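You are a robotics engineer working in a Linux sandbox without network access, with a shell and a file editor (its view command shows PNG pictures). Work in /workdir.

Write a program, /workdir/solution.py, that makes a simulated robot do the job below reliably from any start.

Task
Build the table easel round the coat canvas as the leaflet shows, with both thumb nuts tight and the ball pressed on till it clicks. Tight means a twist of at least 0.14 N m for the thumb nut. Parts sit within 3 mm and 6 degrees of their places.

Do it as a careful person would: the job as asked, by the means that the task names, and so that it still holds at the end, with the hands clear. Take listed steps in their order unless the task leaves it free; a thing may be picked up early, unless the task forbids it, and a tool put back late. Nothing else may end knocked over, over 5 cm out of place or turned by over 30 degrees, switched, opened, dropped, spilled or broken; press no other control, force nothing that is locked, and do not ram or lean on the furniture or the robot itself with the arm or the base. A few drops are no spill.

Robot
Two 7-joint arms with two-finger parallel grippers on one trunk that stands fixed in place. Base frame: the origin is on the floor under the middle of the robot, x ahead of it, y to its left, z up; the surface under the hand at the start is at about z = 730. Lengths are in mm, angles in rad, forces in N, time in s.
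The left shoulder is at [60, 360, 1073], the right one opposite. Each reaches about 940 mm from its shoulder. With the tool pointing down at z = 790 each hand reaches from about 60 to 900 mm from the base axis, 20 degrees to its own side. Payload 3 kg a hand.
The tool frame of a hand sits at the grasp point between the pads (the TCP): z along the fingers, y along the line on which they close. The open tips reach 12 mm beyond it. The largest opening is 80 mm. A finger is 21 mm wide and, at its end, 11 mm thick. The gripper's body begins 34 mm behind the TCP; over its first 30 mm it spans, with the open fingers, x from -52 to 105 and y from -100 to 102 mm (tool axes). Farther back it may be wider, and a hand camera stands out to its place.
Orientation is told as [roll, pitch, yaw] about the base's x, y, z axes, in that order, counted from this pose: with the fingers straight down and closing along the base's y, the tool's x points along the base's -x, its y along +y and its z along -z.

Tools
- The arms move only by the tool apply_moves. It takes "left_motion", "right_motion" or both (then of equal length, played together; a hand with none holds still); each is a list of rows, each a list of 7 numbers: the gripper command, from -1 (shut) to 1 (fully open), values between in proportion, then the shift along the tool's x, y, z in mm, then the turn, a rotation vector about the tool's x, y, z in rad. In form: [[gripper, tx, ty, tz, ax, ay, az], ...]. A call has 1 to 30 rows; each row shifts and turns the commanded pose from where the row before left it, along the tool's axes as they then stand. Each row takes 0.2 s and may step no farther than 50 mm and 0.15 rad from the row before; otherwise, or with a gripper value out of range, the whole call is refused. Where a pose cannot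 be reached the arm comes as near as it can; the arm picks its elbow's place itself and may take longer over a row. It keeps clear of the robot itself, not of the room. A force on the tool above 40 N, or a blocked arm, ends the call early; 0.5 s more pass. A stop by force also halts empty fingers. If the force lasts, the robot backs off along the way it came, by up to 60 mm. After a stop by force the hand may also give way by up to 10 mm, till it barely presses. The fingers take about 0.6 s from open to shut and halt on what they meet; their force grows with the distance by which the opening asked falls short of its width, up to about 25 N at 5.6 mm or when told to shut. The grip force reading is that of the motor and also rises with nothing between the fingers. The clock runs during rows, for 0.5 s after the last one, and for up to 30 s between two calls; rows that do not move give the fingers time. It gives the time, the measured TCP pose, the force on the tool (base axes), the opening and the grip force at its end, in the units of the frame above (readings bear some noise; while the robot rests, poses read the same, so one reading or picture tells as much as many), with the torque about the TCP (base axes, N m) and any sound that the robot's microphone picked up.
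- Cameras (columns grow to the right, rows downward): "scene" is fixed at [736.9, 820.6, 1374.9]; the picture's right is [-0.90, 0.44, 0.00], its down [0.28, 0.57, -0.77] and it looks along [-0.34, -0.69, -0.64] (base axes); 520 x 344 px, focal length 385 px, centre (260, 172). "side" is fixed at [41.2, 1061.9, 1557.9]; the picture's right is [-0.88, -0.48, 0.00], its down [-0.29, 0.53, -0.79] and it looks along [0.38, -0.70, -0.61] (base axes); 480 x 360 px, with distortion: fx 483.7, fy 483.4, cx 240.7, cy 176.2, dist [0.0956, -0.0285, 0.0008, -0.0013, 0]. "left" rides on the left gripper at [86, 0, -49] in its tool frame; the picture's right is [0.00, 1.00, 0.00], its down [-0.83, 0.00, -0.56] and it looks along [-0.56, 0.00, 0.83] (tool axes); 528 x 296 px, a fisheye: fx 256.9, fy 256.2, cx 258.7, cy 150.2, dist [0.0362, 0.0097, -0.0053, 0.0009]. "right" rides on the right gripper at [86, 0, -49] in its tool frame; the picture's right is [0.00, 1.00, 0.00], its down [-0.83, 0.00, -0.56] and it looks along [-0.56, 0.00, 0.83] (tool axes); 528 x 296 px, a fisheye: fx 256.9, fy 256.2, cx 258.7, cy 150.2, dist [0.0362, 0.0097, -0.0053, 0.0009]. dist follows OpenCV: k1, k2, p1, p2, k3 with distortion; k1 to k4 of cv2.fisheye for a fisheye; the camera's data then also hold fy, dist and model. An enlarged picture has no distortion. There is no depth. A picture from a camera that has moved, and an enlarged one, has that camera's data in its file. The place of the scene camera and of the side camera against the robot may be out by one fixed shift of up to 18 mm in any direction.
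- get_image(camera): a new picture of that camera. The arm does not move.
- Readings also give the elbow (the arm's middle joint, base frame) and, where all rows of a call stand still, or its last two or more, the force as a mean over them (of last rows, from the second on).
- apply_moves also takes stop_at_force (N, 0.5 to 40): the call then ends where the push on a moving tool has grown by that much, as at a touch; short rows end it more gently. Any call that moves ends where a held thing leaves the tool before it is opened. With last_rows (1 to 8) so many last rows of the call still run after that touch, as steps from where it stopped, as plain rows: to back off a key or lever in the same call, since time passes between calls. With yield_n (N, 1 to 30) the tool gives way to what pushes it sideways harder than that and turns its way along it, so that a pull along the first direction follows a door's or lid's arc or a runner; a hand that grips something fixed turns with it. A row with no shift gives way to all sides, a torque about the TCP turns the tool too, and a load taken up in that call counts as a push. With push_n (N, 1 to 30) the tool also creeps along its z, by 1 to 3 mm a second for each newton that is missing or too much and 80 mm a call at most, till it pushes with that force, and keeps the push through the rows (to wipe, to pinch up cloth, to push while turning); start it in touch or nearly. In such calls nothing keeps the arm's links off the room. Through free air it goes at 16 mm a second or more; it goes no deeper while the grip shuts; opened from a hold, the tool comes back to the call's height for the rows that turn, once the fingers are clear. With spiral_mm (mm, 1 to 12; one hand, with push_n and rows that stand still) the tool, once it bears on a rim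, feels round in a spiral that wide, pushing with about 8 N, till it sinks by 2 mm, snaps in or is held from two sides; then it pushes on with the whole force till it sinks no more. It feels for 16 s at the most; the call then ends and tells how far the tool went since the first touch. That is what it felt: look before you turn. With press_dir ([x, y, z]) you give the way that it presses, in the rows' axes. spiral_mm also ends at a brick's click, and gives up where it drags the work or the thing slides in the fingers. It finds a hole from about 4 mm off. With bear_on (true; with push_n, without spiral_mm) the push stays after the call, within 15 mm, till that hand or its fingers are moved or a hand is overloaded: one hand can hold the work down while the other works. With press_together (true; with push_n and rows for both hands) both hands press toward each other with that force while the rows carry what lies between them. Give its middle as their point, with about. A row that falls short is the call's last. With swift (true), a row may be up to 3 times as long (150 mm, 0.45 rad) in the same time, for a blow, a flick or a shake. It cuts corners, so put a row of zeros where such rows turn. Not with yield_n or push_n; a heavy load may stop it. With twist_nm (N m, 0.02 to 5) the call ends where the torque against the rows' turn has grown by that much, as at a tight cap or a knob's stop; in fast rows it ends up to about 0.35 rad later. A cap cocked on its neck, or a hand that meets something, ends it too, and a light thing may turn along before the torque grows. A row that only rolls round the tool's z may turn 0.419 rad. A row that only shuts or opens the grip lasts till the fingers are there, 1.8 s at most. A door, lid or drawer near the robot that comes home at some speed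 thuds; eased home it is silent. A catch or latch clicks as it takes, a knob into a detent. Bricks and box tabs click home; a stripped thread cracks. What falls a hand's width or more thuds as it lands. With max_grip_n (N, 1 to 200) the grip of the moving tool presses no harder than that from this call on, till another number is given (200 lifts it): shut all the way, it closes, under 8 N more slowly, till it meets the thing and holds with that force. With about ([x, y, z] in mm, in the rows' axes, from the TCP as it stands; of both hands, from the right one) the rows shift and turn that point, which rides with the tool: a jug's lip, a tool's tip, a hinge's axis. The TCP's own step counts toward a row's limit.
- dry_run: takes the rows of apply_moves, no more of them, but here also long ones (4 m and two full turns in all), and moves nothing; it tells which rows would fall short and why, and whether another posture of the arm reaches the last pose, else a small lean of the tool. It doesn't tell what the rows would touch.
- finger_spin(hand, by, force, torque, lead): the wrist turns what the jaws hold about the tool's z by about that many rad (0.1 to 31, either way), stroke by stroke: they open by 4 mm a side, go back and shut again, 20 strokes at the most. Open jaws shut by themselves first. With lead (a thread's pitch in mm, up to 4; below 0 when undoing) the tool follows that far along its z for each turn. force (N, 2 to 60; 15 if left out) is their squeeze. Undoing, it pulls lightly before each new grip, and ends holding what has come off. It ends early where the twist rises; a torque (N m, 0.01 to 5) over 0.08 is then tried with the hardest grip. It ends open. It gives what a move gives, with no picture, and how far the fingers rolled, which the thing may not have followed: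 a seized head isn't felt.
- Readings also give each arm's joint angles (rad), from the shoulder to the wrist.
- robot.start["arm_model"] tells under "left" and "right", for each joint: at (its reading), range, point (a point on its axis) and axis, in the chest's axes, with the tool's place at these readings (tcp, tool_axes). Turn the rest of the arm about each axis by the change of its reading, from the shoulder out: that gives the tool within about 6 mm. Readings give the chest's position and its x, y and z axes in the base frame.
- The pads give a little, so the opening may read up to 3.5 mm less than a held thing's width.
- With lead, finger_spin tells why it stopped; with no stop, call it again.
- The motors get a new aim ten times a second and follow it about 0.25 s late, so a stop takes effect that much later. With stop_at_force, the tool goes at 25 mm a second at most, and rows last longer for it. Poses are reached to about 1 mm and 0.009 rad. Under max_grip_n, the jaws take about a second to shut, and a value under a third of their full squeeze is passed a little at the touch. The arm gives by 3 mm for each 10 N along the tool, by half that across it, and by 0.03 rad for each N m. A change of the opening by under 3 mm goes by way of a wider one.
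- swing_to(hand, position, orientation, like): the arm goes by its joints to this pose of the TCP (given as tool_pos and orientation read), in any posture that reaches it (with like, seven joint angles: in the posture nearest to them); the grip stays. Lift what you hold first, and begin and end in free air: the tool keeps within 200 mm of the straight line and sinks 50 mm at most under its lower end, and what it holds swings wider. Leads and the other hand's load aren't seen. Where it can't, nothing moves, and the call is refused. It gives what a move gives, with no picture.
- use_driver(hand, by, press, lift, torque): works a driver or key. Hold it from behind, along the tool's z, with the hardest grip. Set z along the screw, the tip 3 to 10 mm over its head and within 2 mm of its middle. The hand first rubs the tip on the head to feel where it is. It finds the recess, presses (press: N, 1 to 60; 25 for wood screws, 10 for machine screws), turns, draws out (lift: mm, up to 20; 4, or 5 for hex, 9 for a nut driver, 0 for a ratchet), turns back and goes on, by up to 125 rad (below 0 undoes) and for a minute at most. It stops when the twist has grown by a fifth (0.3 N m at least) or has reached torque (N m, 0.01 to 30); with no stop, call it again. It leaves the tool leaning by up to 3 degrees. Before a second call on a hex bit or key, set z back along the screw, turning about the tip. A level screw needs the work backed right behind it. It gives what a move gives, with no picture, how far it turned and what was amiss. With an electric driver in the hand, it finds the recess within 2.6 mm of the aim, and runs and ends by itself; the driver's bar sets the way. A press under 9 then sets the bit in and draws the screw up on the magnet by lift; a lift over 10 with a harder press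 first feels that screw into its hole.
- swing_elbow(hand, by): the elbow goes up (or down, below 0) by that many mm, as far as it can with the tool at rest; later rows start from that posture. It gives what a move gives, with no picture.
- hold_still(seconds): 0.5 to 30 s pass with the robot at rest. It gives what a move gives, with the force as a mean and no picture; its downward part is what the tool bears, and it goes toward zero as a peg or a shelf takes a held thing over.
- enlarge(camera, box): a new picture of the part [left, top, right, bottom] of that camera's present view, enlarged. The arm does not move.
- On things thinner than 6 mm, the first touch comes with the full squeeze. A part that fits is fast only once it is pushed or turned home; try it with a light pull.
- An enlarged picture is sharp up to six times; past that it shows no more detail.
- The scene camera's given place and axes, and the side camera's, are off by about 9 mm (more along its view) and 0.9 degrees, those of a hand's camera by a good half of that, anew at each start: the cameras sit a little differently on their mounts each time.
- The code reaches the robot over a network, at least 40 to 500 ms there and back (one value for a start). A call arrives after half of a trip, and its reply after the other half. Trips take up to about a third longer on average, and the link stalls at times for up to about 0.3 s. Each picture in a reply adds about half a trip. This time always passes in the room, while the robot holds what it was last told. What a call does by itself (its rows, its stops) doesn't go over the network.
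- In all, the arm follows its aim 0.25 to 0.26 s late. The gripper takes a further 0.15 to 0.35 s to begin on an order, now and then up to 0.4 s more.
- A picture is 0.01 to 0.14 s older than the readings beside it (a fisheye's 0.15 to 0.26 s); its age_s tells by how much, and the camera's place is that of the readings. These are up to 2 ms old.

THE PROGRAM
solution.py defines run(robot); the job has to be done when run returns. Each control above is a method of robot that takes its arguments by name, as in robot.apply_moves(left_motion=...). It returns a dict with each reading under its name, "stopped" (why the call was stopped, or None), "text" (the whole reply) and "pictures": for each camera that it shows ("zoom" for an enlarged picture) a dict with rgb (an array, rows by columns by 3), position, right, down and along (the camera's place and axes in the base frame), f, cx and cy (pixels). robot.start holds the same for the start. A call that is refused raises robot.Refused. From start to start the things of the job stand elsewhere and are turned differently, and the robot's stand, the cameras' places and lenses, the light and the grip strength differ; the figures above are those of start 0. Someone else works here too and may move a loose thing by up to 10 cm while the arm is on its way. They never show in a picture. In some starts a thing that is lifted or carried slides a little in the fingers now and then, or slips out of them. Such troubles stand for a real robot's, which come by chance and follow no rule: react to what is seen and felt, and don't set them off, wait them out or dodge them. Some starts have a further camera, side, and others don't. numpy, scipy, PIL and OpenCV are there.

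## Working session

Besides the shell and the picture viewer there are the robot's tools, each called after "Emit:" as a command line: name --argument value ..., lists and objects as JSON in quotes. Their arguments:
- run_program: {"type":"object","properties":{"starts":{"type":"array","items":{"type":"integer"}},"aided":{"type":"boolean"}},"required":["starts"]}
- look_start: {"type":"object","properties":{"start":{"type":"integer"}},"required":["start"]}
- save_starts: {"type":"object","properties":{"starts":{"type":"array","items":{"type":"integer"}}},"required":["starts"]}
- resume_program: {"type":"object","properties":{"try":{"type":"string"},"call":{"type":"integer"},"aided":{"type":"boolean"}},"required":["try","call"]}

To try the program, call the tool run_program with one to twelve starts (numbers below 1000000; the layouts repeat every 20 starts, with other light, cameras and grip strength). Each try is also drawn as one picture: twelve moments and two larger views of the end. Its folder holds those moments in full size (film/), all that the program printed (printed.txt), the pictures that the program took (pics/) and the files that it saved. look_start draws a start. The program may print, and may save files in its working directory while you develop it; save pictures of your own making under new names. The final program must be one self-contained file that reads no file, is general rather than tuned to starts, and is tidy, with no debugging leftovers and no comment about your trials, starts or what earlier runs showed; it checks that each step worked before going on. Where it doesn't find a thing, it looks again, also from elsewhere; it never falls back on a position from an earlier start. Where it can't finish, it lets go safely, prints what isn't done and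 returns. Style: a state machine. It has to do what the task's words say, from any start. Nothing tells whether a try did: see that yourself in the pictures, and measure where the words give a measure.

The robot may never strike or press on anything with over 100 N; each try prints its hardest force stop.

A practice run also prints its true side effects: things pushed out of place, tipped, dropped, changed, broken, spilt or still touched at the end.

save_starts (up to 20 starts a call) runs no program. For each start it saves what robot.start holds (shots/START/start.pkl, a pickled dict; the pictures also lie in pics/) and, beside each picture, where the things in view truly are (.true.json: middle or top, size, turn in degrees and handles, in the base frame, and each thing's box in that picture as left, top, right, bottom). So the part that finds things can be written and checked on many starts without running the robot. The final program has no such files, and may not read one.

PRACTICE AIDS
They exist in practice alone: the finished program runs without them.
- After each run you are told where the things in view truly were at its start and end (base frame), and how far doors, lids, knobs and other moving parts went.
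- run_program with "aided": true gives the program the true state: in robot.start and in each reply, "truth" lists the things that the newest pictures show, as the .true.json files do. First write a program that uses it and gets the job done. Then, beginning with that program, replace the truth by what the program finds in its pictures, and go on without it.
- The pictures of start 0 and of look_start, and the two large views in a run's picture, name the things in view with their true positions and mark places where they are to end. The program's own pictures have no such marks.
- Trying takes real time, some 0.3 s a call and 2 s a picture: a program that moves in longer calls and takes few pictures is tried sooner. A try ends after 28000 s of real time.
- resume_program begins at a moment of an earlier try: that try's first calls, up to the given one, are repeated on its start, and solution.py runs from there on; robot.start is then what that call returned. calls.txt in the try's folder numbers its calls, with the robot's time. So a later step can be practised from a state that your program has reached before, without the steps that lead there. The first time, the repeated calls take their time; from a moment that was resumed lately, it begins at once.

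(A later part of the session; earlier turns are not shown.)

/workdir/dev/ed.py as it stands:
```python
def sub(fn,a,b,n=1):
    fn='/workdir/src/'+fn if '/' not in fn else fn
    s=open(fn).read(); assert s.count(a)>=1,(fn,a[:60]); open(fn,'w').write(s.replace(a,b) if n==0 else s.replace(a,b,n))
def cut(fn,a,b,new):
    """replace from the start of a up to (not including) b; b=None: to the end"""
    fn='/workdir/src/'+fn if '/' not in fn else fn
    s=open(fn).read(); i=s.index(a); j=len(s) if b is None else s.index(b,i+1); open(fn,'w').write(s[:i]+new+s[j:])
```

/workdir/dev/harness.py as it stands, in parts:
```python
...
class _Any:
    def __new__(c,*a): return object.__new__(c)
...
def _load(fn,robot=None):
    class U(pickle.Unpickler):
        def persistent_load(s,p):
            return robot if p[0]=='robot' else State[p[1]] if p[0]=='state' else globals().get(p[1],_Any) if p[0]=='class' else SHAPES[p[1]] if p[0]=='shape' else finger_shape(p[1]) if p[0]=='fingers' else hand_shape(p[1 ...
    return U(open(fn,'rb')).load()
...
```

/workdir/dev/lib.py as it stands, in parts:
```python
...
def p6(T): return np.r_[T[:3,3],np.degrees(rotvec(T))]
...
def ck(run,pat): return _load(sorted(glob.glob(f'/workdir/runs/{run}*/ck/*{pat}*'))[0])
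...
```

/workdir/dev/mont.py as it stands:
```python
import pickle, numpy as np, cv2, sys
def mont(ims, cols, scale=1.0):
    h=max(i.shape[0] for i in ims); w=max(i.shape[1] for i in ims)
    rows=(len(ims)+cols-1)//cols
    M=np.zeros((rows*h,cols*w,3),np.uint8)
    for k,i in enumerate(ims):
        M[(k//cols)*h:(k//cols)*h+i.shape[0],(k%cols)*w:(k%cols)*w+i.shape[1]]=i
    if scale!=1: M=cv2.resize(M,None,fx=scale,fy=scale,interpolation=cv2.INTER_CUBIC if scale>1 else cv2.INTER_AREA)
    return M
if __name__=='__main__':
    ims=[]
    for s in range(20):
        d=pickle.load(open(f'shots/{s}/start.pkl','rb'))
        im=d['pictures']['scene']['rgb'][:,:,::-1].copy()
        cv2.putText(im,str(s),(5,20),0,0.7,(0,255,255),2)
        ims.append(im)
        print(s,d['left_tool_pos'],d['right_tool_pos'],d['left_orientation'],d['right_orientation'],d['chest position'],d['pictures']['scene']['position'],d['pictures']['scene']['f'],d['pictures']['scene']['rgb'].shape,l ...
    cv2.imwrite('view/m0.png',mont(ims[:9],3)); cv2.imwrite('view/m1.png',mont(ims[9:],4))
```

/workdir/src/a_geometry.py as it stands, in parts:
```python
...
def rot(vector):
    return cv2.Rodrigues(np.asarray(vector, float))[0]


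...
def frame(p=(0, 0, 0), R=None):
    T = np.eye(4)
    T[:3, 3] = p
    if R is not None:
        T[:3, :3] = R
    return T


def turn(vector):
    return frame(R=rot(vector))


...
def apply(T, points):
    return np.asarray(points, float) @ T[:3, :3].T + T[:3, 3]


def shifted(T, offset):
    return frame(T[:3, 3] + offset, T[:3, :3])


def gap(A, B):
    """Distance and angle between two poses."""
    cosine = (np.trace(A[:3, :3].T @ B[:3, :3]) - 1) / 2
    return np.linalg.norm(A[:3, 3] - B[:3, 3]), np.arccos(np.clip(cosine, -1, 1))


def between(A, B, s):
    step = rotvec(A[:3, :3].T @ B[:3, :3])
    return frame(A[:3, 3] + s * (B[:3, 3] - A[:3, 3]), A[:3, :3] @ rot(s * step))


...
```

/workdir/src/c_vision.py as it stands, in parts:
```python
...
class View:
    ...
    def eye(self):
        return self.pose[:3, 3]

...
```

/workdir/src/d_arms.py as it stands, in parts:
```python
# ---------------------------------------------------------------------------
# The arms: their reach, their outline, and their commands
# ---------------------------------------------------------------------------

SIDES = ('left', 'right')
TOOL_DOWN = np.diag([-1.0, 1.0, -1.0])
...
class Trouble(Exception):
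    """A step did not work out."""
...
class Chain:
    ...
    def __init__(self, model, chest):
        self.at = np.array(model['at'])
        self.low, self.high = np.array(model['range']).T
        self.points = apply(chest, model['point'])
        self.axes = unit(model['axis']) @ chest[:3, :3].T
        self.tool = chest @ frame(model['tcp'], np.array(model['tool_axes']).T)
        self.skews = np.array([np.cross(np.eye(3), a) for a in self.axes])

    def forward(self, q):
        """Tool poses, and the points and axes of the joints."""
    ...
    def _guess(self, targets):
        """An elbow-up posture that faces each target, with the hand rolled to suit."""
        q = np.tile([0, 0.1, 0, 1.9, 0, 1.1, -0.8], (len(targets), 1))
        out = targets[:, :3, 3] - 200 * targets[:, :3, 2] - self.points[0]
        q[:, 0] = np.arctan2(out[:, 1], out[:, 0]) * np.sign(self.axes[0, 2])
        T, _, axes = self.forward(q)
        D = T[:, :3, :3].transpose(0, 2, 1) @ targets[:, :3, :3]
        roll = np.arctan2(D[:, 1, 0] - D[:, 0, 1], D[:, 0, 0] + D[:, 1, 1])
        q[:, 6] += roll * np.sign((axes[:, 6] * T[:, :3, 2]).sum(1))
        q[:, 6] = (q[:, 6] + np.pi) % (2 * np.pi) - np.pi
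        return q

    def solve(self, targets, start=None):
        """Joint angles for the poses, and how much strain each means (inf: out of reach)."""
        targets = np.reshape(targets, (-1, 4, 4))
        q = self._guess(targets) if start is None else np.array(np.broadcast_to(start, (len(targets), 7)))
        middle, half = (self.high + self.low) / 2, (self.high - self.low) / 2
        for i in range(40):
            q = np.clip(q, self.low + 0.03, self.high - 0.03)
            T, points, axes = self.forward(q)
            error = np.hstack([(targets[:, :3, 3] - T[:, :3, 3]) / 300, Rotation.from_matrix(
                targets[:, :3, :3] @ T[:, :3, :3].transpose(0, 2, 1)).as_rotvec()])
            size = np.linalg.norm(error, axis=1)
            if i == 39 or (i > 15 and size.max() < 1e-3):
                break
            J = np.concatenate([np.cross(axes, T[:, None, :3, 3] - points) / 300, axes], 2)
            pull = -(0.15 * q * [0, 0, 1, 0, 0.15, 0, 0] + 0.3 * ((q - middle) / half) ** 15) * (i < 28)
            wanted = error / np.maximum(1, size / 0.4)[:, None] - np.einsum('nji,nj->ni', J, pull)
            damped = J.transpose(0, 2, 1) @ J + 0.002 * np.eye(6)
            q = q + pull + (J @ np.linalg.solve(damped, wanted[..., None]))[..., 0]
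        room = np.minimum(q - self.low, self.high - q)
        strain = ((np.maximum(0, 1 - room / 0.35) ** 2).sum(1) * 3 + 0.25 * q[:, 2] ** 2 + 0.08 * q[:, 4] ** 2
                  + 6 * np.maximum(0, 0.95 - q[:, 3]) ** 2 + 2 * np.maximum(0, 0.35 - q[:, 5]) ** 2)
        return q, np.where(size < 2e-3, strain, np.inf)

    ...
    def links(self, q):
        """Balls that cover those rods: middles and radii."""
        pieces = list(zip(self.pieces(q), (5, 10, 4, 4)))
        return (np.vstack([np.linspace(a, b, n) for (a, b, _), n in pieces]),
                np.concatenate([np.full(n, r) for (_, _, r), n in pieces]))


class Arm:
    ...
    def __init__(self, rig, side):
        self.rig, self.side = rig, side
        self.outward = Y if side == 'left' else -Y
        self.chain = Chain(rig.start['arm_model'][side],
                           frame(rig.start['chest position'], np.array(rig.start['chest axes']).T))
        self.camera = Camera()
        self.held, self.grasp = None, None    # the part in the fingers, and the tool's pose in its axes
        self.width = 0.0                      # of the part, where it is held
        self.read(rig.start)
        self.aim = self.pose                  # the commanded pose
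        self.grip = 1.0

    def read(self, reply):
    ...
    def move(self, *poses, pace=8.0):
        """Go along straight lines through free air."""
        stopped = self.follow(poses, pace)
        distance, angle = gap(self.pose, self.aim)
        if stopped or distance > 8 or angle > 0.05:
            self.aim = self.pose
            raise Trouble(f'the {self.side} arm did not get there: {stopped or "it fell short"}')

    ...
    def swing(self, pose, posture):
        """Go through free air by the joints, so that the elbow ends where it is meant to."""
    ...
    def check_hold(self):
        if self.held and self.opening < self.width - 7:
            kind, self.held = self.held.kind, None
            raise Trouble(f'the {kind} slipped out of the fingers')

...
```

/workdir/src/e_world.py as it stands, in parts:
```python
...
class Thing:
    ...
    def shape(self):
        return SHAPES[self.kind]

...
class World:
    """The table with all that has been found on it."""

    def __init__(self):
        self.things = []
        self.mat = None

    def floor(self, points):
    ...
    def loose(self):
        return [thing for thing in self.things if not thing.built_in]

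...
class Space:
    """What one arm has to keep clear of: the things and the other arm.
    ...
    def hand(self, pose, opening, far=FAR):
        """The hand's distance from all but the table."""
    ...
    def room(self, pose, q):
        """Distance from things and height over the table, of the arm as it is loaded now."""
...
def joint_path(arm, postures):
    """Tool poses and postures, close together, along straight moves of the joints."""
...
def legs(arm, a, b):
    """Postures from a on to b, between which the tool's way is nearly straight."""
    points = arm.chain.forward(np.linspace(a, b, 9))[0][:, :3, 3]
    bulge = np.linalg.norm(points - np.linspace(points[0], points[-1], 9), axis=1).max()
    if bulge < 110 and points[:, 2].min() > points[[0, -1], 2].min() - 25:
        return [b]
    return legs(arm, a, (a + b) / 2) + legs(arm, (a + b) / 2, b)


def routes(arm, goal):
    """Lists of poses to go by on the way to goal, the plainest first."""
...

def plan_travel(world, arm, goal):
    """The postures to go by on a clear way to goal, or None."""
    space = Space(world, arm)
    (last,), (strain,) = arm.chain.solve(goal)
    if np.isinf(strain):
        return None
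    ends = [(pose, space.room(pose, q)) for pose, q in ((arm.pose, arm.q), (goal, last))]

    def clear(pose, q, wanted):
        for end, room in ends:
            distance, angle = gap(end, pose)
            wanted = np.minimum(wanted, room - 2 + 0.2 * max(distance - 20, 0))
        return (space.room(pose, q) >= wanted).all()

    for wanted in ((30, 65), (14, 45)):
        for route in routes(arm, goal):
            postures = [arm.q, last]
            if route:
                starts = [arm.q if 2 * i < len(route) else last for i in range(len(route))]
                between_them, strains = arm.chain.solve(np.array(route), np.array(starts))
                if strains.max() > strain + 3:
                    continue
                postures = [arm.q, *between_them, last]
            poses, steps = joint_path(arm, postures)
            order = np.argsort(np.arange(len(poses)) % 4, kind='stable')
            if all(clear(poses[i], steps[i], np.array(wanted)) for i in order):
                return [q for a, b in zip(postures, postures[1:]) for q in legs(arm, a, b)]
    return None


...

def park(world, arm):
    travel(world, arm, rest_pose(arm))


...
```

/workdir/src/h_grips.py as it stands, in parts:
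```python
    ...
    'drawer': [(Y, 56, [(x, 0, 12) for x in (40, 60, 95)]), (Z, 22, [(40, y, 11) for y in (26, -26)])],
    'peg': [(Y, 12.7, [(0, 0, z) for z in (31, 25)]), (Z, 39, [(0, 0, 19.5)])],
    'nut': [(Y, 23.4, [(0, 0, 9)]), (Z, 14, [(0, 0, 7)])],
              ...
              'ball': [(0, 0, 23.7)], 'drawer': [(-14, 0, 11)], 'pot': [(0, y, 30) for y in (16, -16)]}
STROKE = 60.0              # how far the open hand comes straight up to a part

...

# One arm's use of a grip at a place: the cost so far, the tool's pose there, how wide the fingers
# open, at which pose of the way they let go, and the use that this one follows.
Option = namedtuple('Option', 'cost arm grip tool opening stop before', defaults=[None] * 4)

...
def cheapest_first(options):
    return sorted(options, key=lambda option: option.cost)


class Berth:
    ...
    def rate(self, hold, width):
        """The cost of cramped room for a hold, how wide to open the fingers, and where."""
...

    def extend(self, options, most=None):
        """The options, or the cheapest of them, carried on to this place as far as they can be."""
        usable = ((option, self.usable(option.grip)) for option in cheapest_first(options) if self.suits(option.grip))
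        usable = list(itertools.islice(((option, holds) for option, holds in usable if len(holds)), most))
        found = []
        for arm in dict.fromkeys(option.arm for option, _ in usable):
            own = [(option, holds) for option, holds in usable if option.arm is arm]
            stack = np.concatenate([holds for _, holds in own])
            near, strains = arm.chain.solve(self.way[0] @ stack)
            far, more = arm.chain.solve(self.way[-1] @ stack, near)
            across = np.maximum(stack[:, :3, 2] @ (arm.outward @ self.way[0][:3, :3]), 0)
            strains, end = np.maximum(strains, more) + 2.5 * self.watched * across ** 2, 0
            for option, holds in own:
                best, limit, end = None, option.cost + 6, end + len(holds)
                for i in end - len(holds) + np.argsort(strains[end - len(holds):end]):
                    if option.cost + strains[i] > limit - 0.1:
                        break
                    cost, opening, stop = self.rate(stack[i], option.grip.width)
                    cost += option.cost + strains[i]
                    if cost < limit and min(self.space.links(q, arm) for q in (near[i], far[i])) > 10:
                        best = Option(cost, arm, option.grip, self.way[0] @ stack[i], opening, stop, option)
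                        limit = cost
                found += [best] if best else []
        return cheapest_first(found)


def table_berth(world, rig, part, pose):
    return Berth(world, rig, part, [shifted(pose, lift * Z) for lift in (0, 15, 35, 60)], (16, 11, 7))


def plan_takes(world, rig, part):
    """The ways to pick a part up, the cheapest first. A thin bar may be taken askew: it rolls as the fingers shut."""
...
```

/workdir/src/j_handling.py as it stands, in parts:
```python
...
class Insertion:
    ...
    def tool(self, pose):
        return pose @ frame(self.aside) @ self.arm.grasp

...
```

```bash
cd /workdir && cat > /tmp/a.py <<'E'
exec(open('/workdir/dev/lib.py').read())
cv2.setNumThreads(1)
for run,pat in (('030_start0','RECOVER'),('030_start5','RECOVER')):
    f=sorted(glob.glob(f'/workdir/runs/{run}/ck/*{pat}*'))[0]
    b=_load(f); w,rig=b.world,b.rig
    arm=b.option.arm
    goal=b.option.tool@frame(-STROKE*Z) if run[-1]=='0' else shifted(b.option.tool,60*Z)
    print(run,f,arm.side,p6(arm.pose),arm.q,'\n goal',goal[:3,3],goal[:3,2],goal[:3,0],arm.chain.solve(goal), arm.chain.low,arm.chain.high)
    S=Space(w,arm); q=arm.chain.solve(goal)[0][0]
    print(S.room(arm.pose,arm.q),S.room(goal,q),S.hand(goal,arm.opening),S.links(q,arm))
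    t=time.time()
    for i in range(100): S.room(goal,q)
    print((time.time()-t)*10,'ms')
    print(arm.chain.solve(b.option.tool),arm.chain.solve(goal,arm.chain.solve(b.option.tool)[0][0]))
for run in ('030_start2','030_start12','030_start1','029_start0'):
    L=open(f'/workdir/runs/{run}/log.txt').read().split('\n')
    print(run,[l[:60] for l in L if 'REFUSED' in l][:4])
E
python3 /tmp/a.py
```

```text
030_start0 /workdir/runs/030_start0/ck/0087_right_upright_RECOVER.pkl left [ 494.1   407.4   888.6  -135.64  -91.48   -3.87] [-0.19  0.06  0.14  2.52 -0.42  0.72 -1.66] 
 goal [466.7  394.63 816.22] [-0.    0.34 -0.94] [ 0.   -0.94 -0.34] (array([[ 0.83,  0.27, -0.82,  2.66, -0.48,  0.33,  2.05]]), array([inf])) [-2.86 -1.73 -2.86  0.1  -2.86 -0.58 -3.65] [2.86 1.73 2.86 3.04 2.86 3.12 2.08]
[ 40.   131.39] [40.   63.08] 40.0 40.0
1.8741703033447266 ms
(array([[ 0.75,  0.52, -0.71,  2.64, -0.14,  0.13,  1.81]]), array([0.39])) (array([[ 1.08,  0.37, -1.01,  2.68, -0.13,  0.29,  1.8 ]]), array([0.38]))
030_start5 /workdir/runs/030_start5/ck/0197_head_rail_RECOVER.pkl left [766.2  478.3  809.5  140.76  90.58 -24.82] [-0.29  1.    0.09  1.18  0.21  1.19 -2.33] 
 goal [ 549.16 -300.8   810.44] [ 0.24 -0.24 -0.94] [-0.66  0.66 -0.34] (array([[ 0.95,  1.08, -0.02,  1.16, -0.06,  0.56,  0.21]]), array([0.])) [-2.86 -1.73 -2.86  0.1  -2.86 -0.58 -3.65] [2.86 1.73 2.86 3.04 2.86 3.12 2.08]
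[23.67 59.05] [40. 60.] 40.0 40.0
2.106781005859375 ms
(array([[ 0.95,  1.22, -0.03,  1.06, -0.06,  0.51,  0.21]]), array([0.])) (array([[ 0.95,  1.08, -0.02,  1.16, -0.07,  0.56,  0.21]]), array([0.]))
030_start2 ['[266 473s] REFUSED swing_to it found no way there; nothing m', '[268 475s] REFUSED swing_to it found no way there; nothing m', '[270 477s] REFUSED swing_to it found no way there; nothing m', '[271 477s] REFUSED swing_to it found no way there; nothing m']
030_start12 ['[99 155s] REFUSED swing_to it found no way there; nothing mo', '[100 155s] REFUSED swing_to it found no way there; nothing m', '[101 155s] REFUSED swing_to it found no way there; nothing m', '[102 155s] REFUSED swing_to it found no way there; nothing m']
030_start1 ['[147 280s] REFUSED swing_to it found no way there; nothing m']
029_start0 ['[109 192s] REFUSED swing_to it found no way there; nothing m']
```

```bash
cd /workdir && cp -r src /tmp/src_030 && cat > /tmp/e.py <<'E'
exec(open('/workdir/dev/ed.py').read())
sub('d_arms.py','''        q[:, 6] = (q[:, 6] + np.pi) % (2 * np.pi) - np.pi
''','''        q[:, 6] -= 2 * np.pi * np.round((q[:, 6] - self.middle[6]) / (2 * np.pi))
''')
sub('d_arms.py','''        self.points = apply(chest, model['point'])
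''','''        self.middle = (self.low + self.high) / 2
        self.points = apply(chest, model['point'])
''')
cut('d_arms.py','''        middle, half = (self.high + self.low) / 2''','''        room = np.minimum(q - self.low''','''        half, size, busy = self.high - self.middle - 0.03, np.ones(len(q)), np.arange(len(q))
        for i in range(40):
            now = np.clip(q[busy], self.middle - half, self.middle + half)
            T, points, axes = self.forward(now)
            error = np.hstack([(targets[busy, :3, 3] - T[:, :3, 3]) / 300, Rotation.from_matrix(
                targets[busy, :3, :3] @ T[:, :3, :3].transpose(0, 2, 1)).as_rotvec()])
            q[busy], size[busy] = now, np.linalg.norm(error, axis=1)
            outward = (now - self.middle) / half
            J = np.concatenate([np.cross(axes, T[:, None, :3, 3] - points) / 300, axes], 2)
            pull = -(0.15 * now * [0, 0, 1, 0, 0.15, 0, 0] + 0.3 * outward ** 15) * (i < 28)
            wanted = error / np.maximum(1, size[busy] / 0.4)[:, None] - np.einsum('nji,nj->ni', J, pull)
            free = J * (1.02 - outward ** 24)[..., None]            # a joint near its end is spared
            damped = free.transpose(0, 2, 1) @ J + 0.002 * np.eye(6)
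            going = (i < 39) & ((i < 16) | (size[busy] > 5e-4))
            q[busy[going]] += (pull + (free @ np.linalg.solve(damped, wanted[..., None]))[..., 0])[going]
            busy = busy[going]
            if not len(busy):
                break
''')
E
python3 /tmp/e.py && cat > /tmp/a.py <<'E'
exec(open('/workdir/dev/lib.py').read())
cv2.setNumThreads(1)
b=ck('030_start0','RECOVER')
old={}; 
for f in sorted(glob.glob('/tmp/src_030/[a-d]*.py')): exec(open(f).read(),old)
rng=np.random.default_rng(0)
for arm in b.rig.arms:
    c=arm.chain; c.middle=(c.low+c.high)/2
    n=3000
    P=np.c_[rng.uniform(350,880,n),rng.uniform(-400,400,n),rng.uniform(740,1000,n)]
    T=np.array([frame(p,rot(rng.normal(size=3)*(0.4,0.4,0))@rot(rng.uniform(-np.pi,np.pi)*Z)@TOOL_DOWN) for p in P])
    t=time.time(); q,s=c.solve(T); t1=time.time()-t
    o=object.__new__(old['Chain']); o.__dict__=c.__dict__
    t=time.time(); q0,s0=o.solve(T); t0=time.time()-t
    best=s.copy()
    for k in range(6):
        seed=c._guess(T)+rng.normal(size=(n,7))*(0.4,0.3,0.8,0.3,0.6,0.3,0.5)
        best=np.minimum(best,c.solve(T,seed)[1])
    print(arm.side,'new',np.isfinite(s).mean(),(s<1).mean(),t1,'old',np.isfinite(s0).mean(),(s0<1).mean(),t0,'multi',np.isfinite(best).mean(),(best<1).mean(),'lost',(np.isinf(s)&(s0<2)).mean(), 'gain',((best<1)&(s>2)).mean())
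    bad=np.flatnonzero((best<1)&(s>2))[:6]
    for i in bad: print('  ',T[i][:3,3],T[i][:3,2],q[i],s[i],best[i])
E
python3 /tmp/a.py
```

```text
left new 0.662 0.6003333333333334 0.49602460861206055 old 0.5846666666666667 0.5306666666666666 0.7897648811340332 multi 0.6696666666666666 0.62 lost 0.0006666666666666666 gain 0.006333333333333333
   [568.84 370.57 761.35] [ 0.52 -0.09 -0.85] [-0.39  0.66  0.31  2.53 -0.01 -0.55  0.82] inf 0.5180335404182669
   [372.83 125.15 894.19] [ 0.38 -0.24 -0.89] [ 0.63 -0.09  0.14  2.99  0.36 -0.23 -1.07] 2.9962600875335177 0.6930341045410399
   [801.49 172.71 771.24] [ 0.66 -0.61 -0.44] [-0.63  1.58  1.06  1.65 -0.19 -0.26 -0.05] 2.067827778236321 0.37456295961477065
   [ 415.03 -334.2   753.95] [ 0.15 -0.83 -0.54] [ 0.55  1.35  0.67  1.53 -0.22 -0.41 -0.53] 2.127199764015114 0.44278578011941716
   [359.48  40.07 859.05] [ 0.76  0.1  -0.64] [ 0.66  0.13  0.35  2.62 -1.65  0.8   2.05] inf 0.8663349003083789
   [660.3  243.55 840.6 ] [ 0.65 -0.03 -0.76] [ 0.19  0.59  0.13  2.3   0.46 -0.5   1.78] 3.287326841624475 0.7025989442767827
right new 0.673 0.6083333333333333 0.5221192836761475 old 0.593 0.5396666666666666 0.7184700965881348 multi 0.6836666666666666 0.6303333333333333 lost 0.001 gain 0.007666666666666666
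   [ 386.92 -341.89  774.66] [ 0.44 -0.14 -0.88] [ 0.92  0.55 -0.63  3.01  0.   -0.55 -3.17] inf 0.7563931852923823
   [370.79 258.3  926.76] [ 0.27  0.83 -0.49] [ 0.54  0.72  0.6   2.14 -0.   -0.55 -0.73] inf 0.9701856846923669
   [ 436.42 -344.4   959.29] [-0.48  0.39 -0.79] [ 0.5  -0.01 -0.62  2.38  0.33  1.37 -3.62] inf 0.5904281183060097
   [ 587.37 -279.56  751.06] [ 0.56  0.29 -0.78] [-0.54  0.86  0.58  2.45 -0.   -0.55  0.72] inf 0.49373910410237903
   [686.04 142.48 761.21] [0.95 0.32 0.02] [ 1.26  1.7  -0.95  1.02  1.13 -0.55 -1.36] inf 0.49903127462632085
   [587.52 -82.92 936.46] [ 0.73  0.3  -0.62] [ 0.91  0.39 -0.42  2.49  0.01 -0.55 -1.16] inf 0.8451464297395144
```

```bash
cd /workdir && cat > /tmp/e.py <<'E'
exec(open('/workdir/dev/ed.py').read())
# ---- arms
sub('d_arms.py',"""        self.width = 0.0                      # of the part, where it is held
""","""        self.width = 0.0                      # of the part, where it is held
        self.snags = []                       # tool poses that have led to trouble in the present step
""")
sub('d_arms.py',"self.opening < self.width - 7:","self.opening < max(self.width - 7, 1):")
# ---- world
sub('e_world.py','''    def __init__(self):
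        self.things = []
        self.mat = None
''','''    def __init__(self, things=(), mat=None):
        self.things, self.mat = list(things), mat

    def without(self, *things):
        return World([thing for thing in self.things if thing not in things], self.mat)
''')
sub('e_world.py',"if bulge < 110 and points[:, 2].min() > points[[0, -1], 2].min() - 25:",
 "if bulge < 110 and points[:, 2].min() > points[[0, -1], 2].min() - 25 and np.abs(b - a).max() < 1.9:")
cut('e_world.py','def plan_travel(','def park(','''def grow_way(arm, first, last, clear):
    """A clear way between two postures, from two trees of moves that grow toward each other; or None."""
    rng, chain = np.random.default_rng(len(arm.snags)), arm.chain
    ends = chain.forward(np.array([first, last]))[0]
    poses = [shifted(between(*ends, rng.uniform()), rng.normal((-50, 0, 130), 120))
             @ turn(rng.normal(0, (0.25, 0.25, 0.7))) for _ in range(250)]
    samples, strains = chain.solve(np.array(poses))
    trees = [[[first]], [[last]]]                      # each holds the ways from its root

    def reach(tree, target):
        way = min(tree, key=lambda way: np.linalg.norm((way[-1] - target) * (2, 2, 1.5, 1.5, 0.7, 0.7, 0.5)))
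        poses, steps = joint_path(arm, [way[-1], target])
        passed = list(itertools.takewhile(lambda step: clear(*step), zip(poses[1:], steps[1:])))
        if passed:
            tree.append([*way, passed[-1][1]])
        return tree[-1] if passed else way

    for i, sample in enumerate(samples[strains < 3]):
        one = reach(trees[i % 2], sample)
        other = reach(trees[1 - i % 2], one[-1])
        if np.allclose(one[-1], other[-1]):
            return (one + other[-2::-1])[::1 if i % 2 == 0 else -1]
    return None


def plan_travel(world, arm, goal, like=None, hard=False):
    """The postures to go by on a clear way to goal, or None. If hard, a winding way will do."""
    space = Space(world, arm)
    (last,), (strain,) = arm.chain.solve(goal, like)
    if np.isinf(strain):
        return None
    ends = [(pose, space.room(pose, q)) for pose, q in ((arm.pose, arm.q), (goal, last))]

    def clear(pose, q, wanted=(14, 45)):
        for end, room in ends:
            wanted = np.minimum(wanted, room - 2 + 0.2 * max(gap(end, pose)[0] - 20, 0))
        return (space.room(pose, q) >= wanted).all()

    def open_way(postures, wanted=(14, 45)):
        poses, steps = joint_path(arm, postures)
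        return all(clear(poses[i], steps[i], wanted) for i in np.argsort(np.arange(len(poses)) % 4, kind='stable'))

    def plain_ways():
        for route in routes(arm, goal):
            starts = [arm.q if 2 * i < len(route) else last for i in range(len(route))]
            postures, strains = arm.chain.solve(np.array(route), np.array(starts)) if route else ((), [0])
            if max(strains) < strain + 3:
                yield [arm.q, *postures, last]

    way = next((way for wanted in ((30, 65), (14, 45)) for way in plain_ways() if open_way(way, wanted)), None)
    if not way and hard:
        way = grow_way(arm, arm.q, last, clear)
        for i in reversed(range(1, len(way or ()) - 1)):
            if open_way([way[i - 1], way[i + 1]]):
                del way[i]
    return way and [q for a, b in zip(way, way[1:]) for q in legs(arm, a, b)]


def take_leg(arm, pose, posture, halvings=2):
    """Go by the joints to a posture; a leg that the robot refuses is taken in halves."""
    try:
        arm.swing(pose, posture)
    except Refusal:
        if halvings:
            middle = (arm.q + posture) / 2
            take_leg(arm, arm.chain.forward(middle)[0][0], middle, halvings - 1)
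            take_leg(arm, pose, posture, halvings - 1)
        elif np.abs(posture - arm.q).max() < 0.5:
            arm.move(*joint_path(arm, [arm.q, posture])[0][1:-1], pose, pace=12)
        else:
            raise


def travel(world, arm, goal, like=None, way=None):
    """Take the hand to a pose through free air, in a posture near to like if that is given."""
    distance, angle = gap(arm.pose, goal)
    if distance < 2 and angle < 0.015:
        return
    way = way or plan_travel(world, arm, goal, like, hard=True)
    if not way:
        raise Trouble(f'the {arm.side} arm finds no clear way')
    for posture in way[:-1]:
        if np.abs(posture - arm.q).max() > 0.05:
            take_leg(arm, arm.chain.forward(posture)[0][0], posture)
    take_leg(arm, goal, way[-1])


def try_travel(world, arm, goal, like=None):
    """Tells whether there was a plain way to a pose, and the robot took it."""
    way = plan_travel(world, arm, goal, like)
    try:
        if way:
            travel(world, arm, goal, way=way)
    except Refusal:
        return False
    return bool(way)


''')
# ---- grips
sub('h_grips.py',"""'peg': [(Y, 12.7, [(0, 0, z) for z in (31, 25)]), (Z, 39, [(0, 0, 19.5)])],""",
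 """'peg': [(Y, 12.7, [(0, 0, z) for z in (31, 25, 39)]), (Y, 5.2, [(0, 0, 5)]), (Z, 39, [(0, 0, 19.5)])],""")
sub('h_grips.py',"""# One arm's use of a grip at a place: the cost so far, the tool's pose there, how wide the fingers
# open, at which pose of the way they let go, and the use that this one follows.
Option = namedtuple('Option', 'cost arm grip tool opening stop before', defaults=[None] * 4)""",
"""# One arm's use of a grip at a place: the cost so far, the tool's pose there, how wide the fingers
# open, at which pose of the way they let go, the use that this one follows, and the arm's posture.
Option = namedtuple('Option', 'cost arm grip tool opening stop before posture', defaults=[None] * 5)""")
cut('h_grips.py','    def extend(self','def table_berth','''    def strains(self, arm, holds):
        """How hard each of some holds is on an arm, and its postures at both ends of the way."""
        tools = self.way[0] @ holds
        near, strains = arm.chain.solve(tools)
        far, able = near.copy(), np.isfinite(strains)
        if able.any():
            far[able], more = arm.chain.solve(self.way[-1] @ holds[able], near[able])
            back = arm.chain.solve(tools[able] @ frame(-STROKE * Z), near[able])[1]
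            strains[able] = np.max([strains[able], more, back], 0)
        strains += 2.5 * self.watched * np.maximum(tools[:, :3, 2] @ arm.outward, 0) ** 2
        strains += 0.004 * np.maximum(-tools[:, :3, 3] @ arm.outward - 80, 0)
        for snag in arm.snags:
            strains += 1.2 * (np.linalg.norm((tools - snag)[:, :3] * (1, 1, 1, 0.01), axis=(1, 2)) < 0.5)
        return strains, near, far

    def extend(self, options, most=None):
        """The options, or the cheapest of them, carried on to this place as far as they can be."""
        usable = ((option, self.usable(option.grip)) for option in cheapest_first(options) if self.suits(option.grip))
        usable = list(itertools.islice(((option, holds) for option, holds in usable if len(holds)), most))
        found = []
        for arm in dict.fromkeys(option.arm for option, _ in usable):
            own = [(option, holds) for option, holds in usable if option.arm is arm]
            stack, end = np.concatenate([holds for _, holds in own]), 0
            strains, near, far = self.strains(arm, stack)
            for option, holds in own:
                best, limit, end = None, option.cost + 7, end + len(holds)
                for i in end - len(holds) + np.argsort(strains[end - len(holds):end]):
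                    if option.cost + strains[i] > limit - 0.1:
                        break
                    cost, opening, stop = self.rate(stack[i], option.grip.width)
                    cost += option.cost + strains[i]
                    if cost < limit:
                        free = min(30, *(self.space.links(q, arm) for q in (near[i], far[i])))
                        cost += ((30 - free) / 13) ** 2 if free > 6 else np.inf
                    if cost < limit:
                        limit = cost
                        best = Option(cost, arm, option.grip, self.way[0] @ stack[i], opening, stop, option, near[i])
                found += [best] if best else []
        return cheapest_first(found)


''')
sub('h_grips.py','''

# ---------------------------------------------------------------------------
# Changing the grip''','''

def awkwardness(world, rig, part):
    return min([take.cost for take in plan_takes(world, rig, part)] + [HOPELESS])


def hindrance(world, part, rate):
    """The loose thing near a part whose removal makes a rating of the world clearly better, or None."""
    present = rate(world)
    if present < 3.5:
        return None
    cloud = cKDTree(apply(part.pose, part.shape.cloud))
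    distances = {thing: cloud.query(apply(thing.pose, thing.shape.cloud))[0].min() - (thing.centre - part.centre)[2]
                 for thing in world.loose() if thing is not part}
    near = sorted(distances, key=distances.get)[:3]
    for count in range(len(near)):
        for others in ([], near[:count])[:1 + bool(count)]:
            if rate(world.without(near[count], *others)) < present - 2.5:
                return near[count]
    return None


# ---------------------------------------------------------------------------
# Changing the grip''')
sub('h_grips.py','''STROKE = 60.0 ''','''HOPELESS = 12.0            # the cost of what cannot be done
STROKE = 60.0 ''')
E
python3 /tmp/e.py && sed -n 1,40p src/f_search.py
```

```text
# ---------------------------------------------------------------------------
# Finding things: by colour and outline first, then by their edges
# ---------------------------------------------------------------------------

MATERIAL = {'box': 'walnut', 'upright': 'beech', 'ledge': 'beech', 'rail': 'beech', 'mast': 'beech',
            'drawer': 'beech', 'clamp': 'walnut', 'ball': 'walnut', 'peg': 'brass', 'nut': 'brass',
            'pot': 'blue', 'brush': 'red'}
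# Hue range (degrees in the plane of log red/green and log green/blue) and least saturation.
HUES = {'beech': (28, 78, 0.09), 'walnut': (2, 52, 0.10), 'brass': (60, 135, 0.17), 'blue': (195, 275, 0.13),
        'red': (-25, 60, 0.15)}
MAT_TINT = np.array([-0.30, 0.03, -0.78])      # the mat against the table: two hues and brightness
# The directions, in its own axes, that may point up when a part lies about.
RESTS = {'box': [Z], 'upright': [Y], 'ledge': [Z, -Z, X, -X], 'rail': [Z, -Z, X], 'mast': [X, Y],
         'drawer': [Z, -Z, Y, -Y], 'clamp': [Z - 0.14 * X, 0.15 * X - Z, X, -X, Y, -Y],
         'ball': [Z, -Z, X, X + Z, X - Z], 'peg': [Z, -Z, X], 'nut': [Z, -Z, X, X + Z],
         'pot': [Z, -Z, X, 2 * Z + X], 'brush': [Z]}
ROUND = {'peg': Z, 'nut': Z, 'ball': Z, 'pot': Z, 'brush': Y}


def ramp(values, low, high):
    return np.clip((values - low) / (high - low), 0, 1)


def tints(view):
    log = np.log(cv2.GaussianBlur(view.rgb.astype(np.float32), (0, 0), 0.8) + 6)
    return np.dstack([log[..., 0] - log[..., 1], log[..., 1] - log[..., 2], log.mean(2)])


def pixel_grid(view, step=1):
    return np.dstack(np.meshgrid(*[np.arange(0, n, step) for n in view.size])).astype(float)


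def paint(view, mask, shape, pose, corner=(0, 0)):
    """Mark a shape's outline in a mask whose first pixel is the view's pixel `corner`."""
    for vertices in shape.solids:
        world = apply(pose, vertices)
        if ((world - view.eye) @ view.pose[:3, 2] > 2).any():
            pixels = np.clip(view.project(world) - corner, -2e4, 2e4)
            cv2.fillConvexPoly(mask, cv2.convexHull(np.round(8 * pixels).astype(np.int32)), 1, shift=3)
    return mask
```

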